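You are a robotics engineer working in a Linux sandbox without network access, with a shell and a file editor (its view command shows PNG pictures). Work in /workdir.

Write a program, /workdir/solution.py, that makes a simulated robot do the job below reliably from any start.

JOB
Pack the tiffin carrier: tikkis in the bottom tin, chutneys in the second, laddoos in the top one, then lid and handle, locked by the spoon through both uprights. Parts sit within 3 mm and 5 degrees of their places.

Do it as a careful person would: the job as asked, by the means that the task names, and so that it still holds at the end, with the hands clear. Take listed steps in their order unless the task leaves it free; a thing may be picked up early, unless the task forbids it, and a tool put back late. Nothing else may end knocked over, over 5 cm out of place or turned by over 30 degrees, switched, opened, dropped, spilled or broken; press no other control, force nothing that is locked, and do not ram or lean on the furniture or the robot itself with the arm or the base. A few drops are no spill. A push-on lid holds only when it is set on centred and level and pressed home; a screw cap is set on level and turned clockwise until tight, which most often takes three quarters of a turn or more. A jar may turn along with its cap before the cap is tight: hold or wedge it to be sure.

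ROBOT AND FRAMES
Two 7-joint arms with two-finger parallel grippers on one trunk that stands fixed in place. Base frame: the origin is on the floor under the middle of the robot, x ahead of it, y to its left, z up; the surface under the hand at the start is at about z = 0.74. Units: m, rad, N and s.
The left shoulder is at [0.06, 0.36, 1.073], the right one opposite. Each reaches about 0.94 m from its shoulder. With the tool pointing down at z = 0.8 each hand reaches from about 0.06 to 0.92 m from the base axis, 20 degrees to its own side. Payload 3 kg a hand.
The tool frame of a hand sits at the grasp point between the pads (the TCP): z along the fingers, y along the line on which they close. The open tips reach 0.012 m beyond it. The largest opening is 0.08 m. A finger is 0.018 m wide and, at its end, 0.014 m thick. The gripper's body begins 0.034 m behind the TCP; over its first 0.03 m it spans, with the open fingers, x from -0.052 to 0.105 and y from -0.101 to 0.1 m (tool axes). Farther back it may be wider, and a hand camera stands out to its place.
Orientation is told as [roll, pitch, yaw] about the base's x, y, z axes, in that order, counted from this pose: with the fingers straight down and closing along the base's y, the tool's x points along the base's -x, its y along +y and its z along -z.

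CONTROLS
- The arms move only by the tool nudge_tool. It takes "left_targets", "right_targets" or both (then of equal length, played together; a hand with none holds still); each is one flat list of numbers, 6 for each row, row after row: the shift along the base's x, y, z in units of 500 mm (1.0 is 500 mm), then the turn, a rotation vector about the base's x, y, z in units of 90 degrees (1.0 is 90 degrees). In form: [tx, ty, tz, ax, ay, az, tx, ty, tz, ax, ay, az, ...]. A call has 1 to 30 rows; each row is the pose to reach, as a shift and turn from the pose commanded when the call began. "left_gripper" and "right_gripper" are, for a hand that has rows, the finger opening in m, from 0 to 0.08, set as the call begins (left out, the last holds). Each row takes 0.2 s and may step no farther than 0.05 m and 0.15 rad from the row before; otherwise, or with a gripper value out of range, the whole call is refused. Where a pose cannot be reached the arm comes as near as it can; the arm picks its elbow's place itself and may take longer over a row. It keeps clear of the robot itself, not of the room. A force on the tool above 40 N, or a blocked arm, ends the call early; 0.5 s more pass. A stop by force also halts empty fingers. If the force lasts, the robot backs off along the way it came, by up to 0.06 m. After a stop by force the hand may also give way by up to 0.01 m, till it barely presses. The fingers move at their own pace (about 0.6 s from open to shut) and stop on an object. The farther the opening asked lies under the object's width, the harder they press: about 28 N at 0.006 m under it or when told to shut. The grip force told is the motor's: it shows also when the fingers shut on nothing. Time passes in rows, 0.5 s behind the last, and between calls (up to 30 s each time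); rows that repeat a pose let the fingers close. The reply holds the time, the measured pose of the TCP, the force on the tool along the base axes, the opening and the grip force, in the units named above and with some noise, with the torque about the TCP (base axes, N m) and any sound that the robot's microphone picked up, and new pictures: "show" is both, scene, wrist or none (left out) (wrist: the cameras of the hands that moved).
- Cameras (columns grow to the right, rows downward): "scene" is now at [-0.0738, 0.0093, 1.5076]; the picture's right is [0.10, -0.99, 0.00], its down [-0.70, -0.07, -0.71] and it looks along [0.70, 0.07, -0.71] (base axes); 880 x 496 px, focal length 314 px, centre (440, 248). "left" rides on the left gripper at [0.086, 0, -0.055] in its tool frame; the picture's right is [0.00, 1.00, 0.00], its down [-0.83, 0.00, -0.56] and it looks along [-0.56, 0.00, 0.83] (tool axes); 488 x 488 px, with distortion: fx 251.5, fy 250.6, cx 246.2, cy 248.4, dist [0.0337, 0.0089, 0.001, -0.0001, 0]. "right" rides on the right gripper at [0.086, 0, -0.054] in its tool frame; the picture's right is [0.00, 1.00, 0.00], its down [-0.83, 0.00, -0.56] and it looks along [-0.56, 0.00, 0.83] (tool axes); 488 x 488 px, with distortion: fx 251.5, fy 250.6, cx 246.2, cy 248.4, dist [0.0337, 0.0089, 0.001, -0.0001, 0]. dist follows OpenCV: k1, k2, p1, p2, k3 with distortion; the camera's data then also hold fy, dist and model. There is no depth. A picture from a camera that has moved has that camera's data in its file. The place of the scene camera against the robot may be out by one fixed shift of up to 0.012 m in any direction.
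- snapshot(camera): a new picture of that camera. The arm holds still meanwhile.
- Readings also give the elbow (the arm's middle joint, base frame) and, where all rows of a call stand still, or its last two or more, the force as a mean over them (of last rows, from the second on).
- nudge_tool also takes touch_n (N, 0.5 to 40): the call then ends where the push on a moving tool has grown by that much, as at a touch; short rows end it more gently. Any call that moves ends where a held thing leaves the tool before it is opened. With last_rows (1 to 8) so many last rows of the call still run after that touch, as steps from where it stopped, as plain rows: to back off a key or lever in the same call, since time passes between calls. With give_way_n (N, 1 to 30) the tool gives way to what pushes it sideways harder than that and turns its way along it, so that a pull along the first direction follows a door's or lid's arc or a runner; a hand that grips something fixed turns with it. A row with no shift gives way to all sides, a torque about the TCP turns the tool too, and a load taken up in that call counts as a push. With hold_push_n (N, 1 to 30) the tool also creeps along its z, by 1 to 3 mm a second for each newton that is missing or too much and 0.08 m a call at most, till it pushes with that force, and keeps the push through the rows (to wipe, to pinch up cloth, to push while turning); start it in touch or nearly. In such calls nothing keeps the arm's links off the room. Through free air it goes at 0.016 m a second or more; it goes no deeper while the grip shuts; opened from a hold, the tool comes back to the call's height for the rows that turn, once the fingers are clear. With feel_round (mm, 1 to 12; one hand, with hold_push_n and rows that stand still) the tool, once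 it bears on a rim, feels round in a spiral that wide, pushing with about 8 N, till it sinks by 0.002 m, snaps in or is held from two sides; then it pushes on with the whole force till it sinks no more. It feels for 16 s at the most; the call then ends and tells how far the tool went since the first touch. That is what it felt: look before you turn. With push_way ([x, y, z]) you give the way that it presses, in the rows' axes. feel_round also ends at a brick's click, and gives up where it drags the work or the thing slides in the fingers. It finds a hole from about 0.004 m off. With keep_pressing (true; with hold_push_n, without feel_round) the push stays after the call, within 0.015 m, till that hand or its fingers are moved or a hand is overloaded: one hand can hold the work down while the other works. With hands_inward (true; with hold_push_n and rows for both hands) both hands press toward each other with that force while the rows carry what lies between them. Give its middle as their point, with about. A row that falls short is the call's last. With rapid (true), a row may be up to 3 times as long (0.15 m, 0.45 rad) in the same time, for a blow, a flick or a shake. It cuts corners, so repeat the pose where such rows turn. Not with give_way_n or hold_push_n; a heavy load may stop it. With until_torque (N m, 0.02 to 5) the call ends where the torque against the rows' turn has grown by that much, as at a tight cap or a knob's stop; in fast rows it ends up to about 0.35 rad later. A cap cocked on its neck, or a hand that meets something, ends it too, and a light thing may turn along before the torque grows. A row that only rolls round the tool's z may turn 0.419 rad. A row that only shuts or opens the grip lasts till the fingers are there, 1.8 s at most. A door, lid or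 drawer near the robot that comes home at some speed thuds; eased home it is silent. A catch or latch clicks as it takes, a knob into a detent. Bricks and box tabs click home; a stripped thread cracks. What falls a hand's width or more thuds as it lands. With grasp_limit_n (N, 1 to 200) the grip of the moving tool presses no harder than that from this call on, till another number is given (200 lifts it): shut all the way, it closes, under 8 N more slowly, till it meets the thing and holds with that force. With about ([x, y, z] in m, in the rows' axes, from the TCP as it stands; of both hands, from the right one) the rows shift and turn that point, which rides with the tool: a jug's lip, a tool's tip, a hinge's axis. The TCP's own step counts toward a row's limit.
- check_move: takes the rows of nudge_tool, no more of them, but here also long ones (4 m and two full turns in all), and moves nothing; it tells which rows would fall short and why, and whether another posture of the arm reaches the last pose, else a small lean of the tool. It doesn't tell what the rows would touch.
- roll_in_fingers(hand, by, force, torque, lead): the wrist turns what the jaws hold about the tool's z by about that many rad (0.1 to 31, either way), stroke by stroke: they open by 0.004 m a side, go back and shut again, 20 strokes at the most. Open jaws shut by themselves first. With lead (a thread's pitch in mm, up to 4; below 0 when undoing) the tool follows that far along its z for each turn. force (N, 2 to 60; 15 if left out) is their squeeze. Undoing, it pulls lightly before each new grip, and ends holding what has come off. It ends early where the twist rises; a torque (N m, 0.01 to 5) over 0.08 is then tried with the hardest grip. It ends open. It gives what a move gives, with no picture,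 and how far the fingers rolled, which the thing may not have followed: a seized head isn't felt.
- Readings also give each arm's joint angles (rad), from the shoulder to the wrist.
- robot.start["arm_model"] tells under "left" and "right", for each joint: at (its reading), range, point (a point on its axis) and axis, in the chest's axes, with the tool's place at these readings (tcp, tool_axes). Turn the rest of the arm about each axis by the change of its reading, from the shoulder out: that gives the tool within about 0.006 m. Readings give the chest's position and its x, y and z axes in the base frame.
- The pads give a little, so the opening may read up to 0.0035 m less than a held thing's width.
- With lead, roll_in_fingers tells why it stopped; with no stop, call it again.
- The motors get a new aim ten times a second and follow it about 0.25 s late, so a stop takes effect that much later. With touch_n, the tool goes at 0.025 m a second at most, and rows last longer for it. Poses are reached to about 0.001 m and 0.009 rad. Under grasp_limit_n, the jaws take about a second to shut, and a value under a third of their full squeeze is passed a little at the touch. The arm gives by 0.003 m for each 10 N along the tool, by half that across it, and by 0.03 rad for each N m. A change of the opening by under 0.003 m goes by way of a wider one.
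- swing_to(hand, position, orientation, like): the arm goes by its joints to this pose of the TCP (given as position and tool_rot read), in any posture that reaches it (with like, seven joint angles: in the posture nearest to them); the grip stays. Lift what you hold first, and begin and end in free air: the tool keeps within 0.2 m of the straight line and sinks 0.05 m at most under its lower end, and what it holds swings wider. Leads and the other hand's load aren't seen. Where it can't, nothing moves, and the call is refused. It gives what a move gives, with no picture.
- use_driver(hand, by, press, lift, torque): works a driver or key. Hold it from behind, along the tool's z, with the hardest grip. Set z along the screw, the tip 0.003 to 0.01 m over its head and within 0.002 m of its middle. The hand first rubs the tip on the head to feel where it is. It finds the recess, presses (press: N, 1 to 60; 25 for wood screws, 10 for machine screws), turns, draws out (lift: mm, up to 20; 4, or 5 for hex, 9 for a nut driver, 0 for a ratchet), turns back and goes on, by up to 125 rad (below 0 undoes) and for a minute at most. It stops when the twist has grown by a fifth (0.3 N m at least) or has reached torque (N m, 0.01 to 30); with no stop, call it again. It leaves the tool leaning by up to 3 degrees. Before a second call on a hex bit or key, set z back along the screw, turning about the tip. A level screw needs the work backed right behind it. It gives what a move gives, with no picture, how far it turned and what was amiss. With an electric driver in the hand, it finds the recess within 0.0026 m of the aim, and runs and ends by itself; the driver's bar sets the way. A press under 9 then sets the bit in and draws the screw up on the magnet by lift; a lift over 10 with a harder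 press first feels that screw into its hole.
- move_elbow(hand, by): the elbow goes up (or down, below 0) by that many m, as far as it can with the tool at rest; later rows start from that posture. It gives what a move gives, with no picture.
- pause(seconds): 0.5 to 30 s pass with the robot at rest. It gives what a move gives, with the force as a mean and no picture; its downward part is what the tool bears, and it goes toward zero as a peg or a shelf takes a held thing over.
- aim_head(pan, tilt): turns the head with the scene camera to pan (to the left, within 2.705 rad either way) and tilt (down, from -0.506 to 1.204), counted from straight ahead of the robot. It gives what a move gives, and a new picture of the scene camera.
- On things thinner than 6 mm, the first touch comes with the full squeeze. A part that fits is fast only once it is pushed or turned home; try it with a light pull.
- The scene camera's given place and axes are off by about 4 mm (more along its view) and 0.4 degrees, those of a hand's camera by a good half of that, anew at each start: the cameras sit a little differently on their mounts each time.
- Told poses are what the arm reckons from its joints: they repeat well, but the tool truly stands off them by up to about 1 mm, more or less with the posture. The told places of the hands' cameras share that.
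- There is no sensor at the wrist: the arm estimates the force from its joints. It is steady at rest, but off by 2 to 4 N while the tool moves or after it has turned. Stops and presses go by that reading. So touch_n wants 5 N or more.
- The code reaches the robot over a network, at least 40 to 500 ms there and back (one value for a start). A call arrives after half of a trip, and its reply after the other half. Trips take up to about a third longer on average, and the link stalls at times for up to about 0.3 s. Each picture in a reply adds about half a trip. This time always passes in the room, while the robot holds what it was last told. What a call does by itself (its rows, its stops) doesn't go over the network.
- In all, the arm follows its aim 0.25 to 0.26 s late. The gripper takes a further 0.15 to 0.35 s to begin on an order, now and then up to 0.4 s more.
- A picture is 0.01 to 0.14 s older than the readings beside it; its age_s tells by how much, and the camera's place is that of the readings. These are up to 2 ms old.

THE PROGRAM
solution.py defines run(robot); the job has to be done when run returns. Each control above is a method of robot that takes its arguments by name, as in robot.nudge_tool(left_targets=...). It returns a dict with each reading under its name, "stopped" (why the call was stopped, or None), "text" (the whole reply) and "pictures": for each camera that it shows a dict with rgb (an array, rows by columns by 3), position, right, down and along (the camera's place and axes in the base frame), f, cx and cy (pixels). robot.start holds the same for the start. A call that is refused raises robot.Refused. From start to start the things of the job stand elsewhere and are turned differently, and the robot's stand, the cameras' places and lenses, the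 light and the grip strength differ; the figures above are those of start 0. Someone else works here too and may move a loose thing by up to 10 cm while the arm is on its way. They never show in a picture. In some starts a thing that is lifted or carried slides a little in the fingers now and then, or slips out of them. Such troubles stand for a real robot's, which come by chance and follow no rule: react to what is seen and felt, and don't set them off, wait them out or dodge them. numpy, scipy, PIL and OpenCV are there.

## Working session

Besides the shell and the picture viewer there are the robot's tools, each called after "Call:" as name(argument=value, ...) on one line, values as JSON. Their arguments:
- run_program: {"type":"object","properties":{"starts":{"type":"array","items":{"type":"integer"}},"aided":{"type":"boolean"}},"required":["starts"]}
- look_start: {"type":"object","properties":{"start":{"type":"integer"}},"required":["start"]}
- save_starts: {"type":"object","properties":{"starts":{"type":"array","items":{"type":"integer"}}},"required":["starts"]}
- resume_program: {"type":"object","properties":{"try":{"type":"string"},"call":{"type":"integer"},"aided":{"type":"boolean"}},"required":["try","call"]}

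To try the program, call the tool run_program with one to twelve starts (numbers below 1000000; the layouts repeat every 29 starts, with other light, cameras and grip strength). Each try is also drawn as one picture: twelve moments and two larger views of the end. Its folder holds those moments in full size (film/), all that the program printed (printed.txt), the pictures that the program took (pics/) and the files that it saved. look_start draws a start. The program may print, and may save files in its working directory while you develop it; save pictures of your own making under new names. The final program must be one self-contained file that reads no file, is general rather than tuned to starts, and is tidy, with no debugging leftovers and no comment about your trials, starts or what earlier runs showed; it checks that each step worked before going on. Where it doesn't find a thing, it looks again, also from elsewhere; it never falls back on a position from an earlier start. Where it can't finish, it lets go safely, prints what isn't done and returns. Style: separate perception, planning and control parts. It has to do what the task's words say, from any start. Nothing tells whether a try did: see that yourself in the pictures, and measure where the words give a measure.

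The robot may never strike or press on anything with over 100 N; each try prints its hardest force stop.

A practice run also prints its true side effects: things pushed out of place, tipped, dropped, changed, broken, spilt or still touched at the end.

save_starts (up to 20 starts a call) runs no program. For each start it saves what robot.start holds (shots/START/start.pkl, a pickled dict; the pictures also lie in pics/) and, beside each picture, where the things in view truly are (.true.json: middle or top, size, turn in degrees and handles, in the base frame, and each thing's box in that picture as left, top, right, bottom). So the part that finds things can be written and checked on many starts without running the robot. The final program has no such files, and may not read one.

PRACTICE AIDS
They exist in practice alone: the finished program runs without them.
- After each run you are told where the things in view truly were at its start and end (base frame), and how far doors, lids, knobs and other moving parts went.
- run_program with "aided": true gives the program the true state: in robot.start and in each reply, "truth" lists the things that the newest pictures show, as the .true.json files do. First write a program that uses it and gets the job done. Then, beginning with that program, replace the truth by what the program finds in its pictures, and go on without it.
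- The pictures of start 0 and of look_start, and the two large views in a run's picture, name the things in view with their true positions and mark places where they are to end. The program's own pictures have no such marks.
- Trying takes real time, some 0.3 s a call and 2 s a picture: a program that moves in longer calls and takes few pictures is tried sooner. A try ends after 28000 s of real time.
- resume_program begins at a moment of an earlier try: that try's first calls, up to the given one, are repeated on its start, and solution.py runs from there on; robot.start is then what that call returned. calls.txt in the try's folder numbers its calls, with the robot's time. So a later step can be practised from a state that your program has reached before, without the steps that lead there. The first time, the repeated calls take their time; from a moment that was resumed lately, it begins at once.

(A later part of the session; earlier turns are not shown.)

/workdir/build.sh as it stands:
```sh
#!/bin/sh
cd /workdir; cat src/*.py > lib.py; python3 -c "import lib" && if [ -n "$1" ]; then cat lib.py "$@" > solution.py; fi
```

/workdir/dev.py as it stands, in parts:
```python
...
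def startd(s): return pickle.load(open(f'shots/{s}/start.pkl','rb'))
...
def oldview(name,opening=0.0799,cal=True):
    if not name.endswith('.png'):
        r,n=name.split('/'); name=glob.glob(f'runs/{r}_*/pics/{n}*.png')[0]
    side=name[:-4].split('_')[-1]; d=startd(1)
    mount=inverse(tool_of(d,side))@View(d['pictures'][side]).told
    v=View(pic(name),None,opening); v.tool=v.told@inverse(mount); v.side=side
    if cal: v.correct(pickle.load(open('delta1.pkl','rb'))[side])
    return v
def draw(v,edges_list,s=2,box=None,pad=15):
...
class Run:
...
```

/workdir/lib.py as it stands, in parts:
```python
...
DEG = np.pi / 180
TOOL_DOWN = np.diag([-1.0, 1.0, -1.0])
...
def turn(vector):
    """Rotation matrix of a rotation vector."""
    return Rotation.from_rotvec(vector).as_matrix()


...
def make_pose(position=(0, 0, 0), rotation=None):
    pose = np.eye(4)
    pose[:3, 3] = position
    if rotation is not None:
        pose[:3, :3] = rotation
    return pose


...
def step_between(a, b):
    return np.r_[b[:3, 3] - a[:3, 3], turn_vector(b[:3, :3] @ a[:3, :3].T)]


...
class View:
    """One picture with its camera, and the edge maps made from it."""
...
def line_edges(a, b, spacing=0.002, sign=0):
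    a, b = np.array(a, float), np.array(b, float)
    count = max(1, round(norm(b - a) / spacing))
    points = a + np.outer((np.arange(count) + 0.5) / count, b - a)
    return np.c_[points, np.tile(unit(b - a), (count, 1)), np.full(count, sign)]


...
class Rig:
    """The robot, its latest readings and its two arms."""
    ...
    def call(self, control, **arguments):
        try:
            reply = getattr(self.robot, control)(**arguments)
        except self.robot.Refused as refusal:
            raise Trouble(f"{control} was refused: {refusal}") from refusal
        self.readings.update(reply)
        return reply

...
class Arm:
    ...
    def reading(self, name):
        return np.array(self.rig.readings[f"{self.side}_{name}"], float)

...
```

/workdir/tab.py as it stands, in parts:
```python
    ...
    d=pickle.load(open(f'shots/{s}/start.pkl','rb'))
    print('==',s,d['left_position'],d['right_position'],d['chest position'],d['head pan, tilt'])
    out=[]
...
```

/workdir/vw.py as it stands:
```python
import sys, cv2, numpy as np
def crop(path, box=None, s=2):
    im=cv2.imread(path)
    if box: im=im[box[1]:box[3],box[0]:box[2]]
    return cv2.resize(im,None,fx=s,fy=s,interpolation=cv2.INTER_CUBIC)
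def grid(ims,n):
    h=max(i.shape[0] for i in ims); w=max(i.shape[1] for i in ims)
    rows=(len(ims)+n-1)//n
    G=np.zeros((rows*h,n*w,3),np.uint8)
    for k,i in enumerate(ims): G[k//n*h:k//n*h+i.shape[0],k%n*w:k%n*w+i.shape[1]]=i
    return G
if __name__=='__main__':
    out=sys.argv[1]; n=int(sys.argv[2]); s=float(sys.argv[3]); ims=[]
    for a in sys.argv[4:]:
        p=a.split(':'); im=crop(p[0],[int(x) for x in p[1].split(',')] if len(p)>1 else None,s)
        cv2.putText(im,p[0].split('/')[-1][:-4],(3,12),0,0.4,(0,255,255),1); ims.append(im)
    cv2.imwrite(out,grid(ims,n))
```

```bash
cd /workdir && sed -n 60,120p dev.py; cat > j.py <<'E'
import sys
from dev import *
R=Run(sys.argv[1],cal=False); a,b=int(sys.argv[2]),int(sys.argv[3]); side=sys.argv[4]
last=None
for k in range(a,min(b+1,len(R.log))):
    n,kw,rep=R.log[k]; rd=R.readings[k]
    q=np.array(rd[side+'_joint angles'])
    if last is not None and abs(q-last).max()<0.003 and not rep.get('stopped'): continue
    last=q
    print(k,n[:5],len(kw.get(side+'_targets',[]))//6,np.round(rd[side+'_position'],3),np.round(np.array(rd[side+'_tool_rot'])/DEG),'q',q.round(2),'el',np.round(rd[side+'_elbow'],2),(rep.get('stopped') or '')[:80])
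E
python3 j.py 17/10 14 52 right; python3 -c "
from dev import *
d=startd(0)
import pprint
pprint.pprint(d['arm_model'],width=200)
"
```

```text
                if not any(o['name']==t['name'] and norm(np.array(o['centre'])-t['centre'])<0.012 for o in out): out.append(t)
        return out
SURVEYS=[0,2,5,10,11,13,17,18,21,25]
def ortho(v,z,x=(0.45,1.05),y=(-0.55,0.8),res=0.002,img=None):
    gx,gy=np.meshgrid(np.arange(x[1],x[0],-res),np.arange(y[1],y[0],-res),indexing='ij')
    P=np.dstack([gx,gy,np.full(gx.shape,z)]); px=v.project(P)
    return v.sample(v.rgb if img is None else img,px), v.sample(v.free,px)>250
def calls(R,a,b,side=None):
    for k in range(a,min(b+1,len(R.log))):
        n,kw,rep=R.log[k]; rd=R.readings[k]
        s=side or ('left' if 'left_targets' in kw or kw.get('camera')=='left' else 'right')
        print(k,n[:5],s[0],*[f"{a.split('_')[-1 if 'grip' in a or 'targ' in a else 0][:5]}={(round(b,4) if isinstance(b,float) else b) if 'targets' not in a else len(b)//6}" for a,b in kw.items() if a!='camera'],rd[s+'_position'],rd[s+'_tool_rot'],'w',rd[s+'_width'],rd[s+'_finger_force'],'F',rd[s+'_force'],(rep.get('stopped') or rep.get('refused') or '')[:80],rep.get('sound') or '')
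14 snaps 0 [ 0.68 -0.22  1.02] [0. 0. 0.] q [ 0.1   0.31  0.13  1.79 -0.05  1.04  0.25] el [ 0.23 -0.33  1.35] 
17 nudge 15 [0.617 0.151 0.837] [ 0. -9. 45.] q [ 0.52  0.88  0.28  1.42 -0.3   0.72  0.12] el [ 0.3  -0.19  1.21] 
19 nudge 4 [0.616 0.149 0.802] [ 0. -9. 45.] q [ 0.53  0.94  0.26  1.41 -0.31  0.67  0.12] el [ 0.31 -0.19  1.2 ] 
20 nudge 4 [0.616 0.15  0.762] [ 0. -9. 45.] q [ 0.55  1.02  0.24  1.37 -0.32  0.62  0.13] el [ 0.32 -0.18  1.17] 
22 nudge 5 [0.616 0.15  0.792] [ 0. -9. 45.] q [ 0.54  0.96  0.26  1.4  -0.31  0.65  0.12] el [ 0.31 -0.19  1.19] 
24 nudge 13 [0.593 0.06  0.814] [ 0. -9. 39.] q [ 0.44  0.71  0.24  1.81 -0.29  0.5   0.17] el [ 0.29 -0.23  1.26] 
26 nudge 4 [0.593 0.059 0.774] [ 0. -9. 39.] q [ 0.46  0.79  0.21  1.78 -0.31  0.44  0.18] el [ 0.31 -0.22  1.24] 
28 nudge 6 [0.594 0.06  0.848] [ 0. -9. 39.] q [ 0.42  0.64  0.26  1.82 -0.27  0.56  0.15] el [ 0.28 -0.24  1.28] 
30 nudge 7 [0.566 0.032 0.915] [  0. -35.  45.] q [ 0.34  0.41  0.26  2.25 -0.35 -0.1   0.11] el [ 0.24 -0.27  1.33] 
32 nudge 19 [ 0.502 -0.501  1.076] [-1.  0.  1.] q [-1.03 -0.34  0.68  2.34  0.22  1.07 -0.49] el [ 0.08 -0.3   1.39] stopped in row 19 (right hand): the force on the tool passed its limit at 46 N (
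33 nudge 13 [ 0.56 -0.32  1.1 ] [ 0. -0.  0.] q [-0.91 -0.27  0.92  2.17  0.25  1.15 -0.11] el [ 0.09 -0.29  1.39] 
36 nudge 9 [ 0.56 -0.1   1.1 ] [ 1. -0.  0.] q [-0.84  0.11  1.36  1.96 -0.11  1.15  0.56] el [ 0.15 -0.34  1.38] 
39 nudge 8 [0.559 0.12  1.1  ] [ 1. -0. -0.] q [ 0.07  0.66  1.    1.35 -0.55  1.41  1.05] el [ 0.28 -0.28  1.3 ] 
42 nudge 8 [ 0.68 -0.    1.02] [ 1. -0. -0.] q [-0.1   0.78  0.91  1.35 -0.61  1.3   0.83] el [ 0.32 -0.32  1.26] 
45 nudge 9 [ 0.68 -0.22  1.02] [ 1. -0.  0.] q [-0.66  0.52  1.03  1.77 -0.49  1.12  0.53] el [ 0.26 -0.42  1.33] 
48 nudge 13 [ 0.506 -0.5    1.078] [-1.  1.  3.] q [-1.23 -0.38  0.86  2.31  0.3   1.11 -0.59] el [ 0.1  -0.28  1.39] stopped in row 13 (right hand): the force on the tool passed its limit at 51 N (
49 nudge 4 [ 0.507 -0.5    1.078] [-1.  1.  3.] q [-1.22 -0.37  0.85  2.31  0.28  1.1  -0.57] el [ 0.1  -0.28  1.39] stopped in row 4 (right hand): the force on the tool passed its limit at 54 N (t
51 nudge 4 [ 0.507 -0.501  1.079] [-2.  1.  3.] q [-1.21 -0.37  0.85  2.31  0.27  1.1  -0.56] el [ 0.1  -0.28  1.39] stopped in row 4 (right hand): the force on the tool passed its limit at 46 N (t
52 nudge 13 [ 0.56 -0.32  1.1 ] [ 1. -0. -0.] q [-1.12 -0.38  1.09  2.17  0.38  1.18 -0.2 ] el [ 0.09 -0.26  1.38] 
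{'left': {'at': [0.34313, 0.1316, 0.08029, 2.10155, -0.01326, 0.90914, 0.43127],
          'axis': [[0.0, 0.0, -1.0], [0.3364, 0.9417, 0.0], [-0.1236, 0.0441, -0.9914], [0.4101, 0.912, -0.0105], [-0.7167, 0.3294, 0.6146], [0.4176, 0.9087, -0.0001], [0.0003, 0.0, 1.0]],
          'point': [[0.06, 0.36, 0.0], [0.06, 0.36, 0.0], [0.0991, 0.3461, 0.3133], [0.1736, 0.3124, 0.3025], [0.4954, 0.1657, 0.1315], [0.4954, 0.1657, 0.1315], [0.5753, 0.129, 0.0245]],
          'range': [[-2.86234, 2.86234], [-1.72788, 1.72788], [-2.86234, 2.86234], [0.10472, 3.03687], [-2.86234, 2.86234], [-0.57596, 3.12414], [-3.64774, 2.07694]],
          'slides': [False, False, False, False, False, False, False],
          'tcp': [0.5753, 0.129, -0.0755],
          'tool_axes': [[-1.0, -0.0006, 0.0003], [-0.0006, 1.0, 0.0], [-0.0003, 0.0, -1.0]]},
 'right': {'at': [0.06946, -0.02531, 0.02705, 2.14623, 0.0007, 1.02049, 0.09599],
           'axis': [[0.0, 0.0, 1.0], [-0.0694, 0.9976, 0.0], [-0.0252, -0.0018, 0.9997], [-0.0963, 0.9954, -0.0007], [0.8485, 0.0817, -0.5228], [-0.0959, 0.9954, -0.0001], [0.0003, 0.0, -1.0]],
           'point': [[0.06, -0.36, 0.0], [0.06, -0.36, 0.0], [0.052, -0.3606, 0.3159], [0.1341, -0.3526, 0.318], [0.5029, -0.317, 0.1876], [0.5029, -0.317, 0.1876], [0.5905, -0.3086, 0.0806]],
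           'range': [[-2.86234, 2.86234], [-1.72788, 1.72788], [-2.86234, 2.86234], [0.10472, 3.03687], [-2.86234, 2.86234], [-0.57596, 3.12414], [-3.64774, 2.07694]],
           'slides': [False, False, False, False, False, False, False],
           'tcp': [0.5905, -0.3086, -0.0194],
           'tool_axes': [[-1.0, -0.0001, -0.0003], [-0.0001, 1.0, 0.0], [0.0003, 0.0, -1.0]]}}
```

View /workdir/runs/017_start10/film.png

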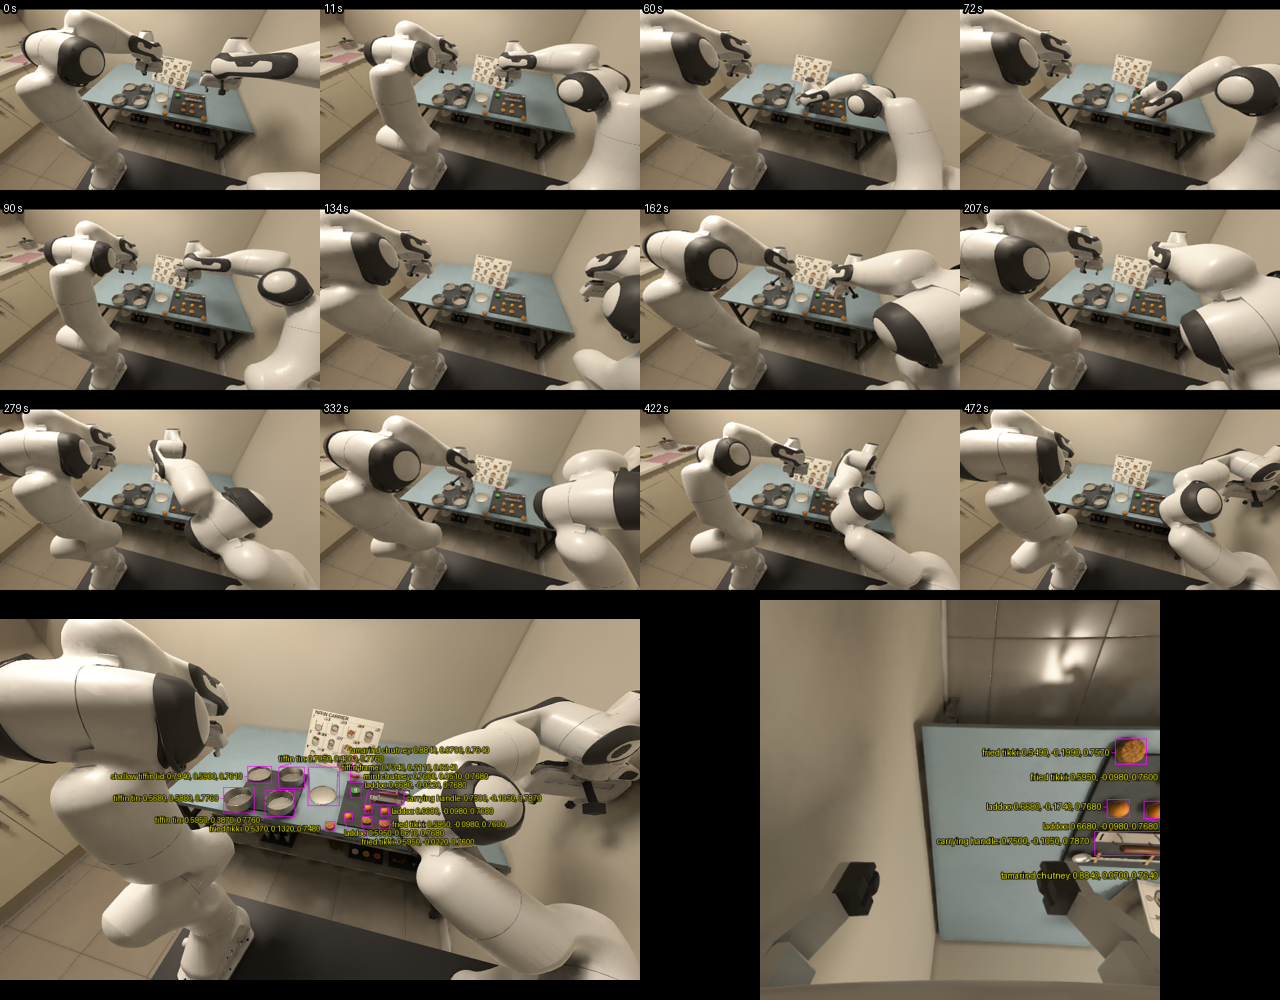

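```bash
cd /workdir && python3 j.py 17/11 358 395 right; python3 j.py 17/13 228 265 right; python3 j.py 17/2 216 226 left
```

```text
358 snaps 0 [ 0.5  -0.52  1.08] [ 0. -0. -0.] q [ 2.06  0.32 -2.46  2.31  0.23  1.09 -0.53] el [ 0.09 -0.3   1.39] 
360 nudge 12 [ 0.67  -0.322  0.848] [-0. 18. 57.] q [ 2.52 -0.84 -2.25  1.74 -0.92  1.25 -0.34] el [ 0.32 -0.46  1.25] 
362 nudge 4 [ 0.67  -0.322  0.813] [-0. 18. 57.] q [ 2.54 -0.9  -2.29  1.73 -0.96  1.22 -0.31] el [ 0.33 -0.47  1.23] 
363 nudge 4 [ 0.67  -0.322  0.773] [-0. 18. 57.] q [ 2.55 -1.   -2.29  1.7  -1.05  1.2  -0.27] el [ 0.34 -0.48  1.2 ] 
365 nudge 5 [ 0.67  -0.322  0.803] [-0. 18. 57.] q [ 2.52 -0.96 -2.25  1.72 -1.02  1.24 -0.28] el [ 0.33 -0.48  1.21] 
367 nudge 18 [0.63  0.001 0.946] [  0.  18. 119.] q [ 2.86 -1.33 -1.59  1.55 -1.56  1.77 -0.83] el [ 0.38 -0.37  1.15] 
370 nudge 15 [ 0.67  -0.322  0.804] [ 0. 18. 57.] q [ 2.28 -1.44 -1.76  1.7  -1.52  1.68 -0.18] el [ 0.33 -0.55  1.1 ] 
371 nudge 3 [ 0.671 -0.322  0.775] [ 0. 18. 57.] q [ 2.3  -1.47 -1.81  1.67 -1.55  1.64 -0.18] el [ 0.33 -0.54  1.08] 
372 nudge 1 [ 0.671 -0.322  0.775] [ 0. 18. 57.] q [ 2.3  -1.47 -1.81  1.67 -1.55  1.64 -0.18] el [ 0.33 -0.54  1.08] 
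373 nudge 6 [ 0.671 -0.322  0.849] [ 0. 18. 57.] q [ 2.27 -1.38 -1.72  1.7  -1.45  1.71 -0.19] el [ 0.32 -0.55  1.12] 
374 nudge 12 [ 0.562 -0.438  1.011] [-3.  6. 19.] q [ 1.64 -1.29 -1.33  2.13 -1.22  1.72  0.32] el [ 0.16 -0.65  1.18] stopped in row 9 (right hand): the arm was blocked (forearm on something outside
375 nudge 7 [ 0.559 -0.432  1.02 ] [-2.  5. 18.] q [ 1.63 -1.28 -1.32  2.13 -1.2   1.72  0.36] el [ 0.16 -0.65  1.18] stopped in row 3 (right hand): the arm was blocked (forearm on something outside
376 nudge 13 [ 0.56 -0.32  1.1 ] [-0.  0.  0.] q [ 1.78 -1.16 -1.2   2.08 -1.03  1.67  0.83] el [ 0.19 -0.62  1.23] 
379 nudge 9 [ 0.56 -0.1   1.1 ] [-0.  0.  0.] q [ 2.31 -0.99 -1.36  1.88 -0.96  1.57  1.11] el [ 0.29 -0.49  1.26] 
382 nudge 8 [0.56  0.065 1.1  ] [0. 0. 0.] q [ 2.86 -0.96 -1.6   1.5  -0.96  1.59  1.22] el [ 0.33 -0.35  1.25] 
385 nudge 7 [0.667 0.006 1.028] [0. 0. 0.] q [ 2.86 -1.24 -1.56  1.33 -1.25  1.66  1.06] el [ 0.37 -0.36  1.18] 
388 nudge 9 [ 0.68  -0.22   1.021] [-0.  0. -0.] q [ 2.3  -1.26 -1.46  1.7  -1.26  1.64  0.88] el [ 0.32 -0.53  1.18] 
391 nudge 13 [ 0.56  -0.409  1.062] [-1. -1.  0.] q [ 1.65 -1.35 -1.21  2.13 -1.2   1.74  0.71] el [ 0.16 -0.65  1.17] stopped in row 10 (right hand): the arm was blocked (forearm on something outsid
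392 nudge 8 [ 0.556 -0.418  1.065] [-1. -1.  0.] q [ 1.63 -1.35 -1.2   2.14 -1.19  1.75  0.69] el [ 0.15 -0.66  1.17] stopped in row 4 (right hand): the arm was blocked (forearm on something outside
394 nudge 7 [ 0.556 -0.406  1.063] [-1. -1.  1.] q [ 1.64 -1.33 -1.21  2.15 -1.18  1.73  0.71] el [ 0.16 -0.65  1.18] stopped in row 3 (right hand): the arm was blocked; the commanded pose is now th
395 nudge 13 [ 0.56 -0.32  1.1 ] [-0.  0.  0.] q [ 1.82 -1.24 -1.17  2.07 -1.09  1.74  0.86] el [ 0.2  -0.62  1.2 ] 
228 nudge 0 [ 0.5  -0.52  1.08] [-0.  0. -0.] q [ 2.06  0.32 -2.46  2.31  0.22  1.09 -0.52] el [ 0.09 -0.3   1.39] 
231 nudge 12 [ 0.671 -0.385  0.848] [ 0. 18. 60.] q [ 2.48 -0.78 -2.34  1.78 -0.89  1.17 -0.49] el [ 0.3  -0.48  1.26] 
233 nudge 4 [ 0.671 -0.386  0.813] [ 0. 18. 60.] q [ 2.46 -0.87 -2.32  1.76 -0.98  1.16 -0.44] el [ 0.31 -0.49  1.23] 
234 nudge 3 [ 0.671 -0.386  0.773] [-0. 18. 60.] q [ 2.47 -0.96 -2.34  1.74 -1.06  1.13 -0.41] el [ 0.33 -0.5   1.21] 
236 nudge 5 [ 0.671 -0.386  0.804] [-0. 18. 60.] q [ 2.44 -0.9  -2.3   1.76 -1.03  1.17 -0.43] el [ 0.31 -0.5   1.22] 
238 nudge 17 [ 0.69  -0.021  0.946] [ -0.  18. 129.] q [ 2.86 -1.39 -1.57  1.44 -1.67  1.73 -1.12] el [ 0.38 -0.37  1.13] 
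241 nudge 16 [ 0.671 -0.386  0.803] [ 0. 18. 60.] q [ 2.16 -1.45 -1.75  1.73 -1.58  1.67 -0.32] el [ 0.3  -0.58  1.09] 
242 nudge 3 [ 0.67  -0.386  0.774] [ 0. 18. 60.] q [ 2.19 -1.43 -1.84  1.72 -1.56  1.58 -0.31] el [ 0.31 -0.57  1.1 ] 
244 nudge 6 [ 0.671 -0.386  0.848] [ 0. 18. 60.] q [ 2.15 -1.34 -1.74  1.74 -1.46  1.66 -0.33] el [ 0.3  -0.57  1.13] 
245 nudge 12 [ 0.5  -0.52  1.08] [-0. -0.  0.] q [ 1.3  -1.29 -1.15  2.22 -1.09  1.71  0.46] el [ 0.05 -0.66  1.19] 
246 nudge 13 [ 0.56 -0.32  1.1 ] [-0. -0.  0.] q [ 1.75 -1.09 -1.21  2.09 -0.98  1.61  0.79] el [ 0.18 -0.61  1.24] 
249 nudge 9 [ 0.56 -0.1   1.1 ] [-0. -0.  0.] q [ 2.29 -0.92 -1.39  1.89 -0.9   1.52  1.08] el [ 0.28 -0.49  1.28] 
252 nudge 8 [0.56  0.065 1.101] [ 0. -0.  0.] q [ 2.86 -0.94 -1.62  1.5  -0.93  1.57  1.2 ] el [ 0.33 -0.35  1.26] 
255 nudge 7 [0.667 0.006 1.03 ] [ 0.  0. -0.] q [ 2.86 -1.24 -1.56  1.33 -1.25  1.66  1.06] el [ 0.37 -0.36  1.18] 
258 nudge 9 [ 0.68  -0.221  1.019] [ 0.  0. -0.] q [ 2.28 -1.24 -1.48  1.7  -1.23  1.61  0.87] el [ 0.32 -0.53  1.18] 
261 nudge 0 [ 0.68  -0.221  1.019] [ 0.  0. -0.] q [ 2.29 -1.24 -1.48  1.7  -1.23  1.61  0.87] el [ 0.32 -0.53  1.18] 
262 nudge 18 [0.658 0.014 1.03 ] [-0. -0. 92.] q [ 2.86 -1.23 -1.56  1.35 -1.24  1.65 -0.53] el [ 0.37 -0.36  1.18] 
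263 nudge 5 [0.658 0.014 1.03 ] [-0. -0. 93.] q [ 2.86 -1.21 -1.58  1.35 -1.22  1.63 -0.54] el [ 0.37 -0.36  1.18] 
264 nudge 18 [ 0.5  -0.52  1.08] [ 0. -0.  0.] q [ 1.28 -1.24 -1.16  2.22 -1.06  1.67  0.45] el [ 0.05 -0.66  1.21] 
265 nudge 13 [ 0.56  -0.32   1.101] [ 0.  0. -0.] q [ 1.72 -1.04 -1.22  2.1  -0.94  1.57  0.78] el [ 0.18 -0.6   1.26] 
216 nudge 12 [0.698 0.136 0.948] [  0.  -0. -15.] q [ 2.7  -0.79 -2.15  1.63 -0.72  1.12  0.48] el [0.32 0.41 1.26] 
218 nudge 8 [0.578 0.183 0.991] [ -0.  -8. -25.] q [ 2.02 -0.44 -1.65  2.25 -0.6   0.8   0.31] el [0.19 0.45 1.36] 
220 nudge 12 [0.587 0.118 1.032] [ -0. -32.  25.] q [ 2.35 -0.11 -1.83  2.22 -0.89  0.74  1.58] el [0.16 0.34 1.39] 
222 nudge 17 [0.692 0.042 0.952] [  0.  -1. -82.] q [ 2.8  -1.03 -1.94  1.46 -0.97  1.31 -0.5 ] el [0.36 0.38 1.21] 
223 nudge 19 [0.722 0.023 0.928] [   3.    3. -112.] q [ 2.85 -1.42 -1.6   1.29 -1.5   1.57 -0.95] el [0.38 0.37 1.12] 
224 nudge 14 [0.724 0.024 0.927] [   3.    4. -113.] q [ 2.86 -1.42 -1.61  1.29 -1.51  1.57 -0.98] el [0.38 0.37 1.12] 
225 nudge 20 [0.499 0.6   1.08 ] [-0.  0.  0.] q [ 1.27 -1.37 -1.17  2.1  -1.18  1.8   0.32] el [0.04 0.67 1.17] 
226 nudge 13 [0.559 0.17  1.1  ] [ 0. -0.  0.] q [ 2.11 -1.03 -1.29  1.99 -0.97  1.58  1.04] el [0.26 0.54 1.26] 
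```

```bash
cd /workdir && cat vw.py | head -30; cat > w1.py <<'E'
from dev import *
ims=[]
for s in range(29):
    d=startd(s); v=View(d['pictures']['scene'])
    es=[line_edges((0.2,y,0.74),(1.2,y,0.74),0.02) for y in(-0.5,-0.6,0.7,0.8)]+[line_edges((1.1,-0.6,0.74),(1.1,0.8,0.74),0.02)]
    im=draw(v,es,1); im=im[20:400,90:790].copy(); cv2.putText(im,str(s),(5,25),0,0.9,(0,0,255),2)
    ims.append(cv2.resize(im,None,fx=0.7,fy=0.7,interpolation=cv2.INTER_AREA))
    print(s,np.round(d['left_position'],2),np.round(d['right_position'],2),np.round(d['left_joint angles'],2)[:3],np.round(d['right_joint angles'],2)[:3])
ims.append(ims[0]*0)
for k in range(2):
    cv2.imwrite(f'v/w{k}.png',np.vstack([np.hstack(ims[k*15+r*3:k*15+r*3+3]) for r in range(5)]))
E
python3 w1.py
```

```text
import sys, cv2, numpy as np
def crop(path, box=None, s=2):
    im=cv2.imread(path)
    if box: im=im[box[1]:box[3],box[0]:box[2]]
    return cv2.resize(im,None,fx=s,fy=s,interpolation=cv2.INTER_CUBIC)
def grid(ims,n):
    h=max(i.shape[0] for i in ims); w=max(i.shape[1] for i in ims)
    rows=(len(ims)+n-1)//n
    G=np.zeros((rows*h,n*w,3),np.uint8)
    for k,i in enumerate(ims): G[k//n*h:k//n*h+i.shape[0],k%n*w:k%n*w+i.shape[1]]=i
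    return G
if __name__=='__main__':
    out=sys.argv[1]; n=int(sys.argv[2]); s=float(sys.argv[3]); ims=[]
    for a in sys.argv[4:]:
        p=a.split(':'); im=crop(p[0],[int(x) for x in p[1].split(',')] if len(p)>1 else None,s)
        cv2.putText(im,p[0].split('/')[-1][:-4],(3,12),0,0.4,(0,255,255),1); ims.append(im)
    cv2.imwrite(out,grid(ims,n))
0 [0.58 0.13 1.  ] [ 0.59 -0.31  1.05] [0.34 0.13 0.08] [ 0.07 -0.02  0.03]
1 [0.59 0.24 0.99] [ 0.53 -0.19  1.1 ] [0.14 0.07 0.09] [ 0.26 -0.18  0.09]
2 [0.61 0.3  1.09] [ 0.57 -0.22  1.06] [0.1 0.  0. ] [ 0.16 -0.03  0.11]
3 [0.56 0.18 1.04] [ 0.49 -0.16  1.09] [ 0.26 -0.03  0.09] [ 0.29 -0.24  0.13]
4 [0.53 0.23 1.05] [ 0.58 -0.3   1.05] [ 0.15 -0.15  0.11] [ 0.09 -0.05  0.02]
5 [0.59 0.2  1.04] [ 0.47 -0.21  0.99] [0.2  0.04 0.09] [ 0.23 -0.22  0.12]
6 [0.65 0.16 1.01] [ 0.55 -0.25  1.05] [0.25 0.28 0.09] [ 0.12 -0.13  0.1 ]
7 [0.66 0.23 1.04] [ 0.62 -0.32  1.08] [0.15 0.22 0.08] [ 0.1   0.04 -0.02]
8 [0.52 0.33 1.05] [ 0.61 -0.12  1.06] [-0.01 -0.25  0.08] [0.33 0.16 0.09]
9 [0.6  0.24 1.05] [ 0.49 -0.18  0.99] [0.13 0.04 0.09] [ 0.29 -0.13  0.1 ]
10 [0.61 0.28 1.07] [ 0.49 -0.17  1.1 ] [0.12 0.02 0.04] [ 0.27 -0.26  0.14]
11 [0.52 0.14 1.03] [ 0.44 -0.29  1.04] [ 0.36 -0.08  0.08] [ 0.11 -0.45  0.08]
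12 [0.48 0.08 1.07] [ 0.45 -0.29  1.06] [ 0.5  -0.13  0.08] [ 0.1  -0.47  0.08]
13 [0.54 0.15 1.03] [ 0.53 -0.39  1.01] [ 0.31 -0.04  0.1 ] [-0.07 -0.17  0.  ]
14 [0.58 0.27 1.1 ] [ 0.51 -0.17  1.05] [ 0.07 -0.07  0.1 ] [ 0.3  -0.17  0.09]
15 [0.49 0.25 1.05] [ 0.64 -0.17  1.03] [ 0.1  -0.28  0.14] [0.26 0.22 0.07]
16 [0.54 0.17 1.1 ] [ 0.5  -0.18  1.08] [ 0.28 -0.1   0.09] [ 0.26 -0.23  0.13]
17 [0.49 0.28 1.1 ] [ 0.58 -0.13  1.04] [ 0.07 -0.35  0.11] [0.33 0.08 0.09]
18 [0.53 0.22 1.04] [ 0.61 -0.31  1.  ] [ 0.16 -0.13  0.12] [ 0.1   0.1  -0.02]
19 [0.61 0.33 1.1 ] [ 0.59 -0.16  1.01] [0.05 0.   0.  ] [0.26 0.12 0.09]
20 [0.54 0.2  1.1 ] [ 0.59 -0.27  1.09] [ 0.21 -0.14  0.11] [ 0.09 -0.06  0.09]
21 [0.52 0.2  1.03] [ 0.49 -0.19  1.01] [ 0.25 -0.15  0.09] [ 0.27 -0.19  0.12]
22 [0.62 0.22 1.08] [ 0.62 -0.3   1.07] [0.16 0.07 0.09] [0.07 0.06 0.04]
23 [0.48 0.07 1.05] [ 0.53 -0.35  1.1 ] [ 0.52 -0.09  0.08] [ 0.02 -0.25 -0.  ]
24 [0.64 0.23 1.06] [ 0.48 -0.2   1.01] [0.12 0.14 0.1 ] [ 0.24 -0.21  0.12]
25 [0.53 0.25 1.09] [ 0.5  -0.27  1.02] [ 0.12 -0.2   0.11] [ 0.1  -0.24  0.11]
26 [0.62 0.2  1.09] [ 0.59 -0.29  1.06] [0.19 0.07 0.08] [ 0.08 -0.02  0.05]
27 [0.57 0.17 1.01] [ 0.61 -0.27  1.07] [0.23 0.06 0.12] [0.09 0.03 0.08]
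28 [0.62 0.26 1.06] [ 0.57 -0.26  1.08] [0.12 0.08 0.05] [ 0.1  -0.1   0.08]
```

View /workdir/v/w0.png

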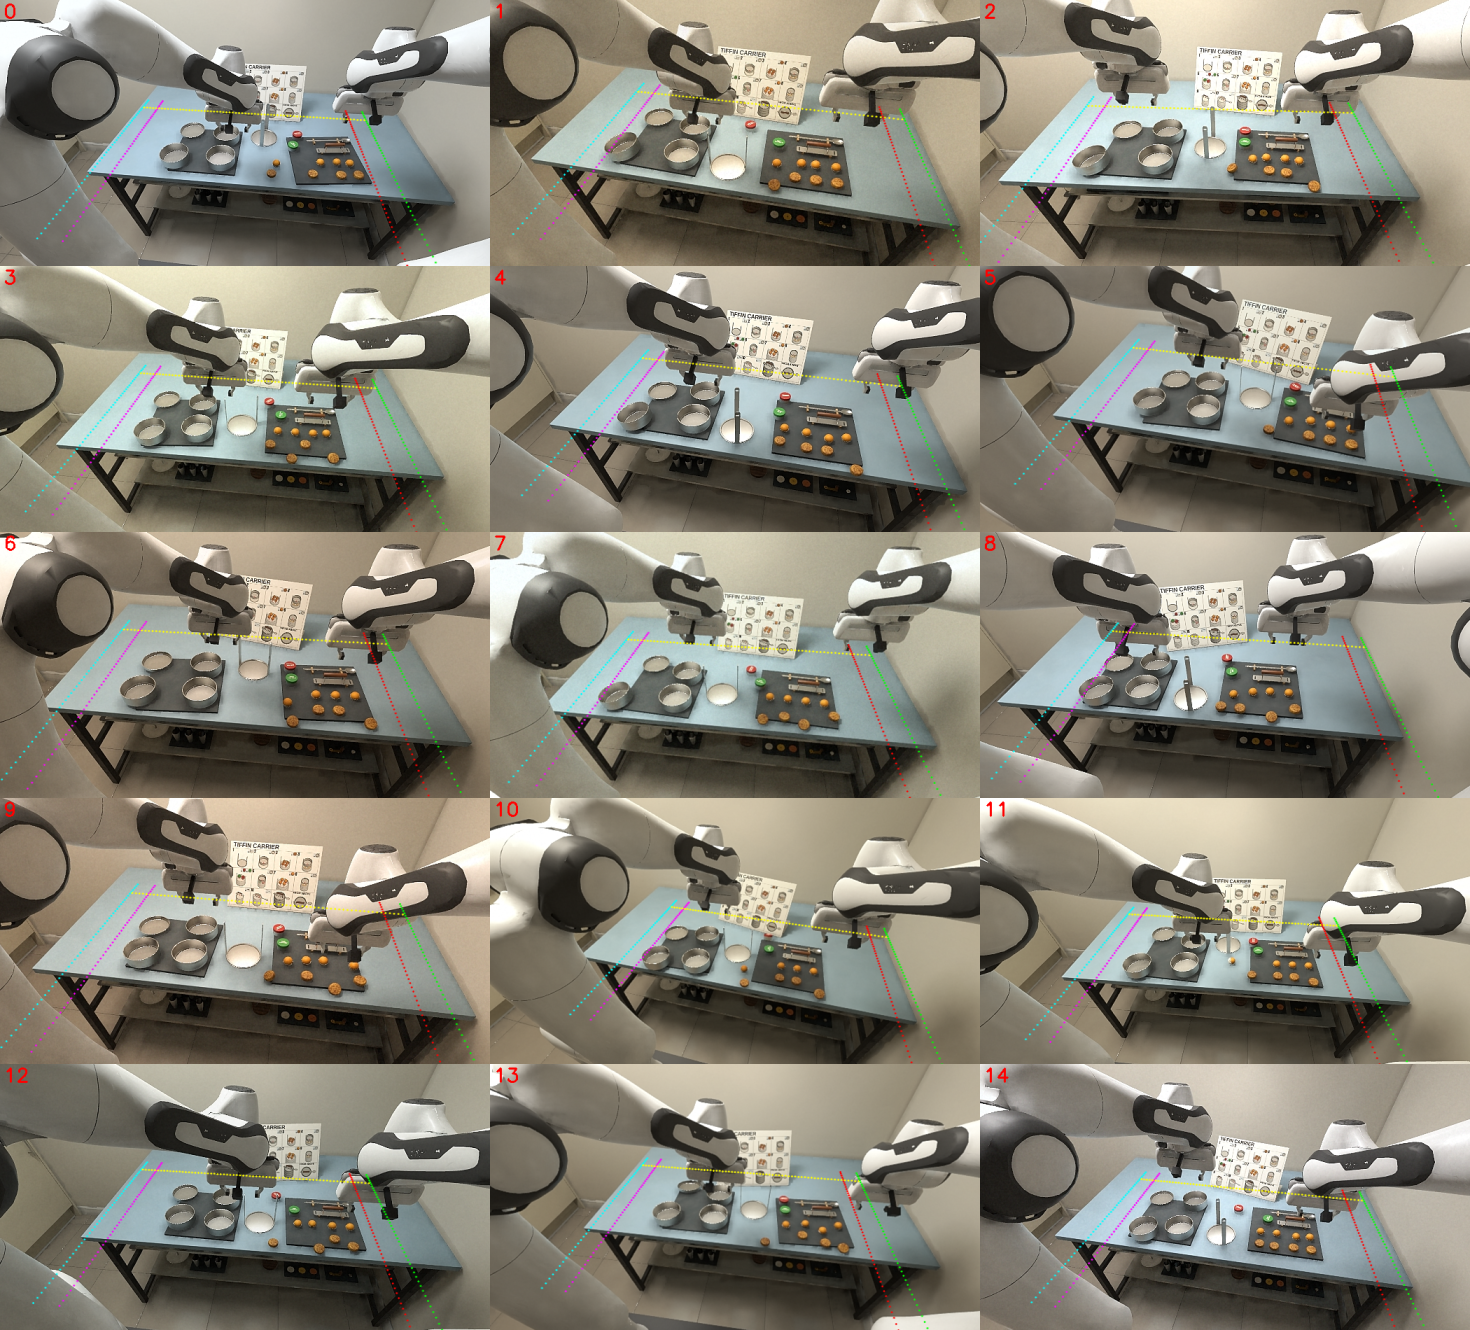

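View /workdir/v/w1.png

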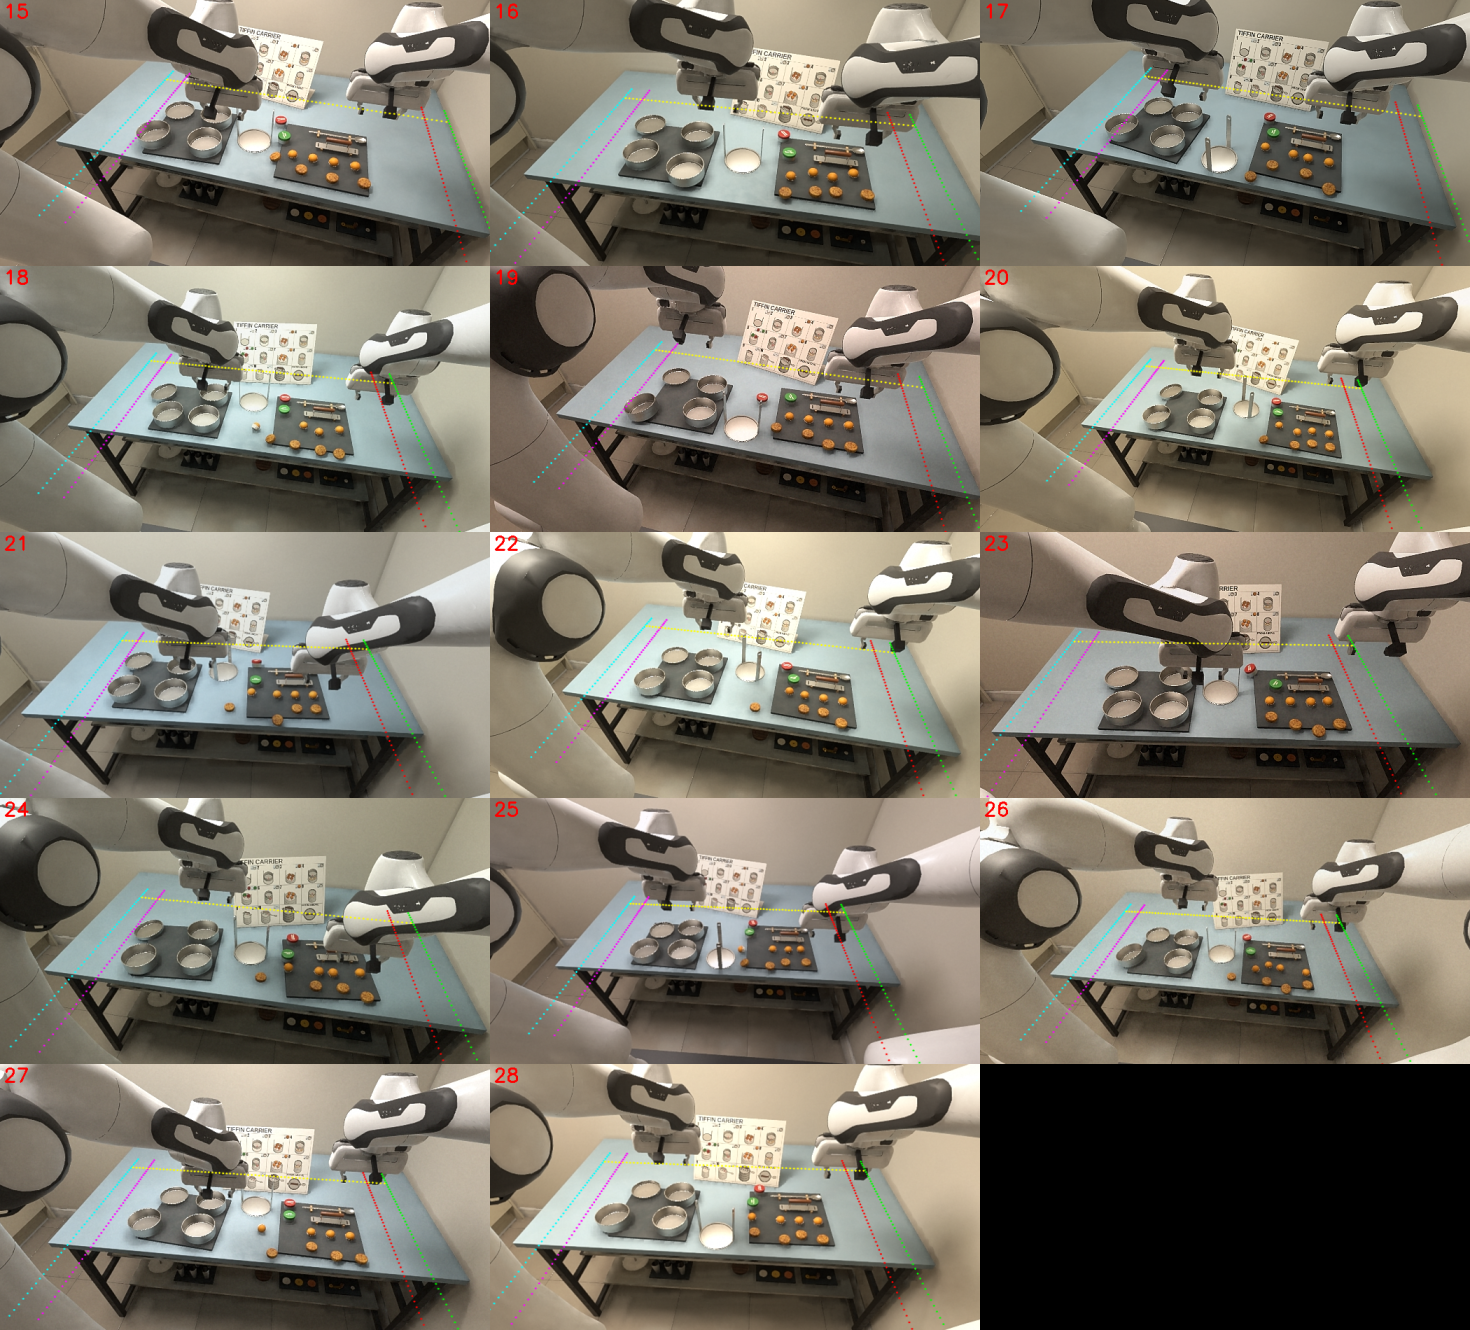

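```bash
cd /workdir && cat > x2.py <<'E'

def run(robot):
    np.set_printoptions(suppress=True, linewidth=200, precision=2)
    rig = Rig(robot)
    def show(arm, tag):
        print(tag, arm.side, round(rig.readings["clock"], 1), (step_between(arm.aim, arm.pose) * 1e3).round(1), arm.reading("joint angles"), arm.reading("elbow"))
    def elbow(arm, by=0.1):
        try:
            r = rig.call("move_elbow", hand=arm.side, by=by); show(arm, "elbow"); print("   ", r["text"][:150].replace("\n", "|"), r["stopped"])
        except Trouble as t: print(t)
    def go(arm, x, y, z, yaw=0, pitch=0):
        try: arm.go(make_pose((x, y, z), turn(yaw * DEG * Z) @ turn(pitch * DEG * Y) @ TOOL_DOWN))
        except Trouble as t: print(t)
        show(arm, f"go {x} {y} {z}")
    def swing(arm):
        q = arm.reading("joint angles")
        like = [q[0] + q[2], 0.2, 0, q[3], 0, q[5], q[6]]
        try:
            r = rig.call("swing_to", hand=arm.side, position=arm.reading("position").tolist(), orientation=arm.reading("tool_rot").tolist(), like=like)
            show(arm, "swing"); print("   ", r["text"][:150].replace("\n", "|"), r["stopped"])
            arm.aim = arm.pose
        except Trouble as t: print(t)
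    l, r = rig.left, rig.right
    go(l, 0.6, 0.62, 1.0); elbow(l); swing(l)
    for k in range(2):
        go(r, 0.62, 0.1, 1.0, 60); elbow(r); elbow(r)
        go(r, 0.5, -0.36, 1.05); 
    for k in range(3):
        go(r, 0.62, 0.1, 1.0, 60)
        go(r, 0.64, -0.4, 1.0)
    elbow(r); swing(r)
    for k in range(4):
        go(r, 0.62, 0.1, 1.0, 60)
        go(r, 0.5, -0.4, 1.08)
    go(r, 0.64, -0.4, 1.0)
    elbow(r); swing(r)
    go(r, 0.62, 0.1, 1.0, 60)
E
./build.sh x2.py
```

```text
(no output)
```

Call:
run_program(starts=[13], aided=true)

```text
start 13: the program ran to its end; ended at 89 s after 31 calls; force stops 0; side effects: none; picture: runs/018_start13/film.png
truly, at the start (base frame, m): tiffin frame middle [0.755, 0.015, 0.824], turned -86.0 degrees; tiffin tin middle [0.64, 0.202, 0.776], turned -89.0 degrees; tiffin tin middle [0.631, 0.431, 0.776], turned -121.0 degrees; tiffin tin middle [0.805, 0.205, 0.776], turned -89.0 degrees; shallow tiffin lid middle [0.881, 0.396, 0.76], turned -152.0 degrees; fried tikki middle [0.542, -0.052, 0.748], turned 48.0 degrees; laddoo middle [0.643, -0.144, 0.768], turned -123.0 degrees; fried tikki middle [0.593, -0.217, 0.76], turned -129.0 degrees; laddoo middle [0.661, -0.235, 0.768], turned -87.0 degrees; fried tikki middle [0.561, -0.314, 0.76], turned -66.0 degrees; laddoo middle [0.628, -0.31, 0.768], turned -81.0 degrees; fried tikki middle [0.547, -0.389, 0.756], turned 125.0 degrees; laddoo middle [0.67, -0.386, 0.768], turned -87.0 degrees; mint chutney middle [0.735, -0.14, 0.768], turned -87.0 degrees; tamarind chutney middle [0.817, -0.136, 0.768], turned -87.0 degrees; carrying handle middle [0.748, -0.313, 0.787], turned -87.0 degrees
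truly, at the end (base frame, m): tiffin frame middle [0.755, 0.015, 0.824], turned -86.0 degrees; tiffin tin middle [0.64, 0.202, 0.776], turned -89.0 degrees; tiffin tin middle [0.631, 0.431, 0.776], turned -121.0 degrees; tiffin tin middle [0.805, 0.205, 0.776], turned -89.0 degrees; shallow tiffin lid middle [0.881, 0.396, 0.76], turned -152.0 degrees; fried tikki middle [0.542, -0.052, 0.748], turned 48.0 degrees; laddoo middle [0.643, -0.144, 0.768], turned -123.0 degrees; fried tikki middle [0.593, -0.217, 0.76], turned -129.0 degrees; laddoo middle [0.661, -0.235, 0.768], turned -87.0 degrees; fried tikki middle [0.561, -0.314, 0.76], turned -66.0 degrees; laddoo middle [0.628, -0.31, 0.768], turned -81.0 degrees; fried tikki middle [0.547, -0.389, 0.756], turned 125.0 degrees; laddoo middle [0.67, -0.386, 0.768], turned -87.0 degrees; mint chutney middle [0.735, -0.14, 0.768], turned -87.0 degrees; tamarind chutney middle [0.817, -0.136, 0.768], turned -87.0 degrees; carrying handle middle [0.748, -0.313, 0.787], turned -87.0 degrees
.34  1.35 -0.22  1.18 -0.25] [ 0.28 -0.23  1.28]
go 0.64 -0.4 1.0 right 47.2 [-0.2 -0.2 -0.2  2.4 -1.6  1.6] [-0.07  0.17  0.    2.04  0.    0.93 -0.07] [ 0.19 -0.37  1.37]
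elbow right 48.2 [-0.1 -0.1 -0.   2.4 -1.6  1.6] [-0.07  0.17  0.    2.04  0.    0.93 -0.07] [ 0.2  -0.37  1.37]
    clock: 48.2|left_position: [0.5995, 0.62, 0.9993]|left_tool_rot: [0.0, 0.002, -0.002]|left_force: [-1.1, 0.8, -1.0]|left_wrist_torque: [-0.09, -0.02,  None
swing right 49.0 [-0.1 -0.1 -0.   2.4 -1.6  1.6] [-0.07  0.17  0.    2.04  0.    0.93 -0.07] [ 0.2  -0.37  1.37]
    clock: 49.0|left_position: [0.5995, 0.62, 0.9993]|left_tool_rot: [0.0, 0.002, -0.002]|left_force: [-0.8, 0.1, -1.3]|left_wrist_torque: [-0.02, 0.02, 0 None
go 0.62 0.1 1.0 right 52.9 [-0.1  0.2 -0.5 -2.5  0.5 -0.2] [ 0.45  0.65  0.34  1.34 -0.22  1.19 -0.25] [ 0.28 -0.23  1.28]
go 0.5 -0.4 1.08 right 56.9 [-0.2 -0.2 -0.2  2.4 -3.2  0. ] [-0.07 -0.33 -0.02  2.4  -0.    1.07 -0.09] [ 0.04 -0.36  1.4 ]
go 0.62 0.1 1.0 right 61.0 [-0.3  0.2 -0.1 -2.1  1.2 -4.2] [ 0.44  0.65  0.34  1.35 -0.22  1.19 -0.24] [ 0.28 -0.23  1.28]
go 0.5 -0.4 1.08 right 65.0 [-0.5 -0.4  0.   1.6  0.   4. ] [-0.07 -0.33 -0.02  2.4  -0.01  1.07 -0.09] [ 0.04 -0.36  1.4 ]
go 0.62 0.1 1.0 right 69.0 [ 0.  -0.1 -0.1 -2.2 -0.6 -1.8] [ 0.44  0.65  0.34  1.35 -0.22  1.19 -0.25] [ 0.28 -0.23  1.28]
go 0.5 -0.4 1.08 right 73.1 [ 0.  -0.2  0.2  0.  -4.   1.6] [-0.07 -0.33 -0.02  2.4  -0.01  1.06 -0.09] [ 0.04 -0.36  1.4 ]
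go 0.62 0.1 1.0 right 77.1 [ 0.   0.2 -0.3 -1.3  2.6 -1. ] [ 0.44  0.65  0.34  1.34 -0.22  1.19 -0.24] [ 0.28 -0.23  1.28]
go 0.5 -0.4 1.08 right 81.2 [ 0.4 -0.2  0.  -0.   3.2  2.4] [-0.07 -0.32 -0.02  2.39 -0.01  1.07 -0.09] [ 0.04 -0.36  1.4 ]
go 0.64 -0.4 1.0 right 83.4 [ 0.   0.2 -0.2  1.6 -0.  -3.2] [-0.06  0.17 -0.01  2.04  0.    0.93 -0.07] [ 0.2  -0.37  1.37]
elbow right 84.3 [-0.2  0.1 -0.1  1.6 -0.  -3.2] [-0.06  0.17 -0.01  2.04  0.    0.93 -0.07] [ 0.2  -0.37  1.37]
    clock: 84.3|left_position: [0.5995, 0.6201, 0.9993]|left_tool_rot: [0.0, 0.002, -0.002]|left_force: [-1.2, 1.4, -1.5]|left_wrist_torque: [-0.22, -0.19 None
swing right 85.2 [-0.2 -0.  -0.1  1.6 -0.  -3.2] [-0.06  0.17 -0.01  2.04  0.    0.93 -0.07] [ 0.2  -0.37  1.37]
    clock: 85.2|left_position: [0.5995, 0.6201, 0.9993]|left_tool_rot: [0.0, 0.002, -0.002]|left_force: [-1.1, 1.8, -1.4]|left_wrist_torque: [-0.25, -0.18 None
go 0.62 0.1 1.0 right 89.0 [ 0.1  0.4 -0.2 -0.9 -3.2  1.4] [ 0.45  0.65  0.33  1.35 -0.22  1.18 -0.25] [ 0.28 -0.23  1.28]
```

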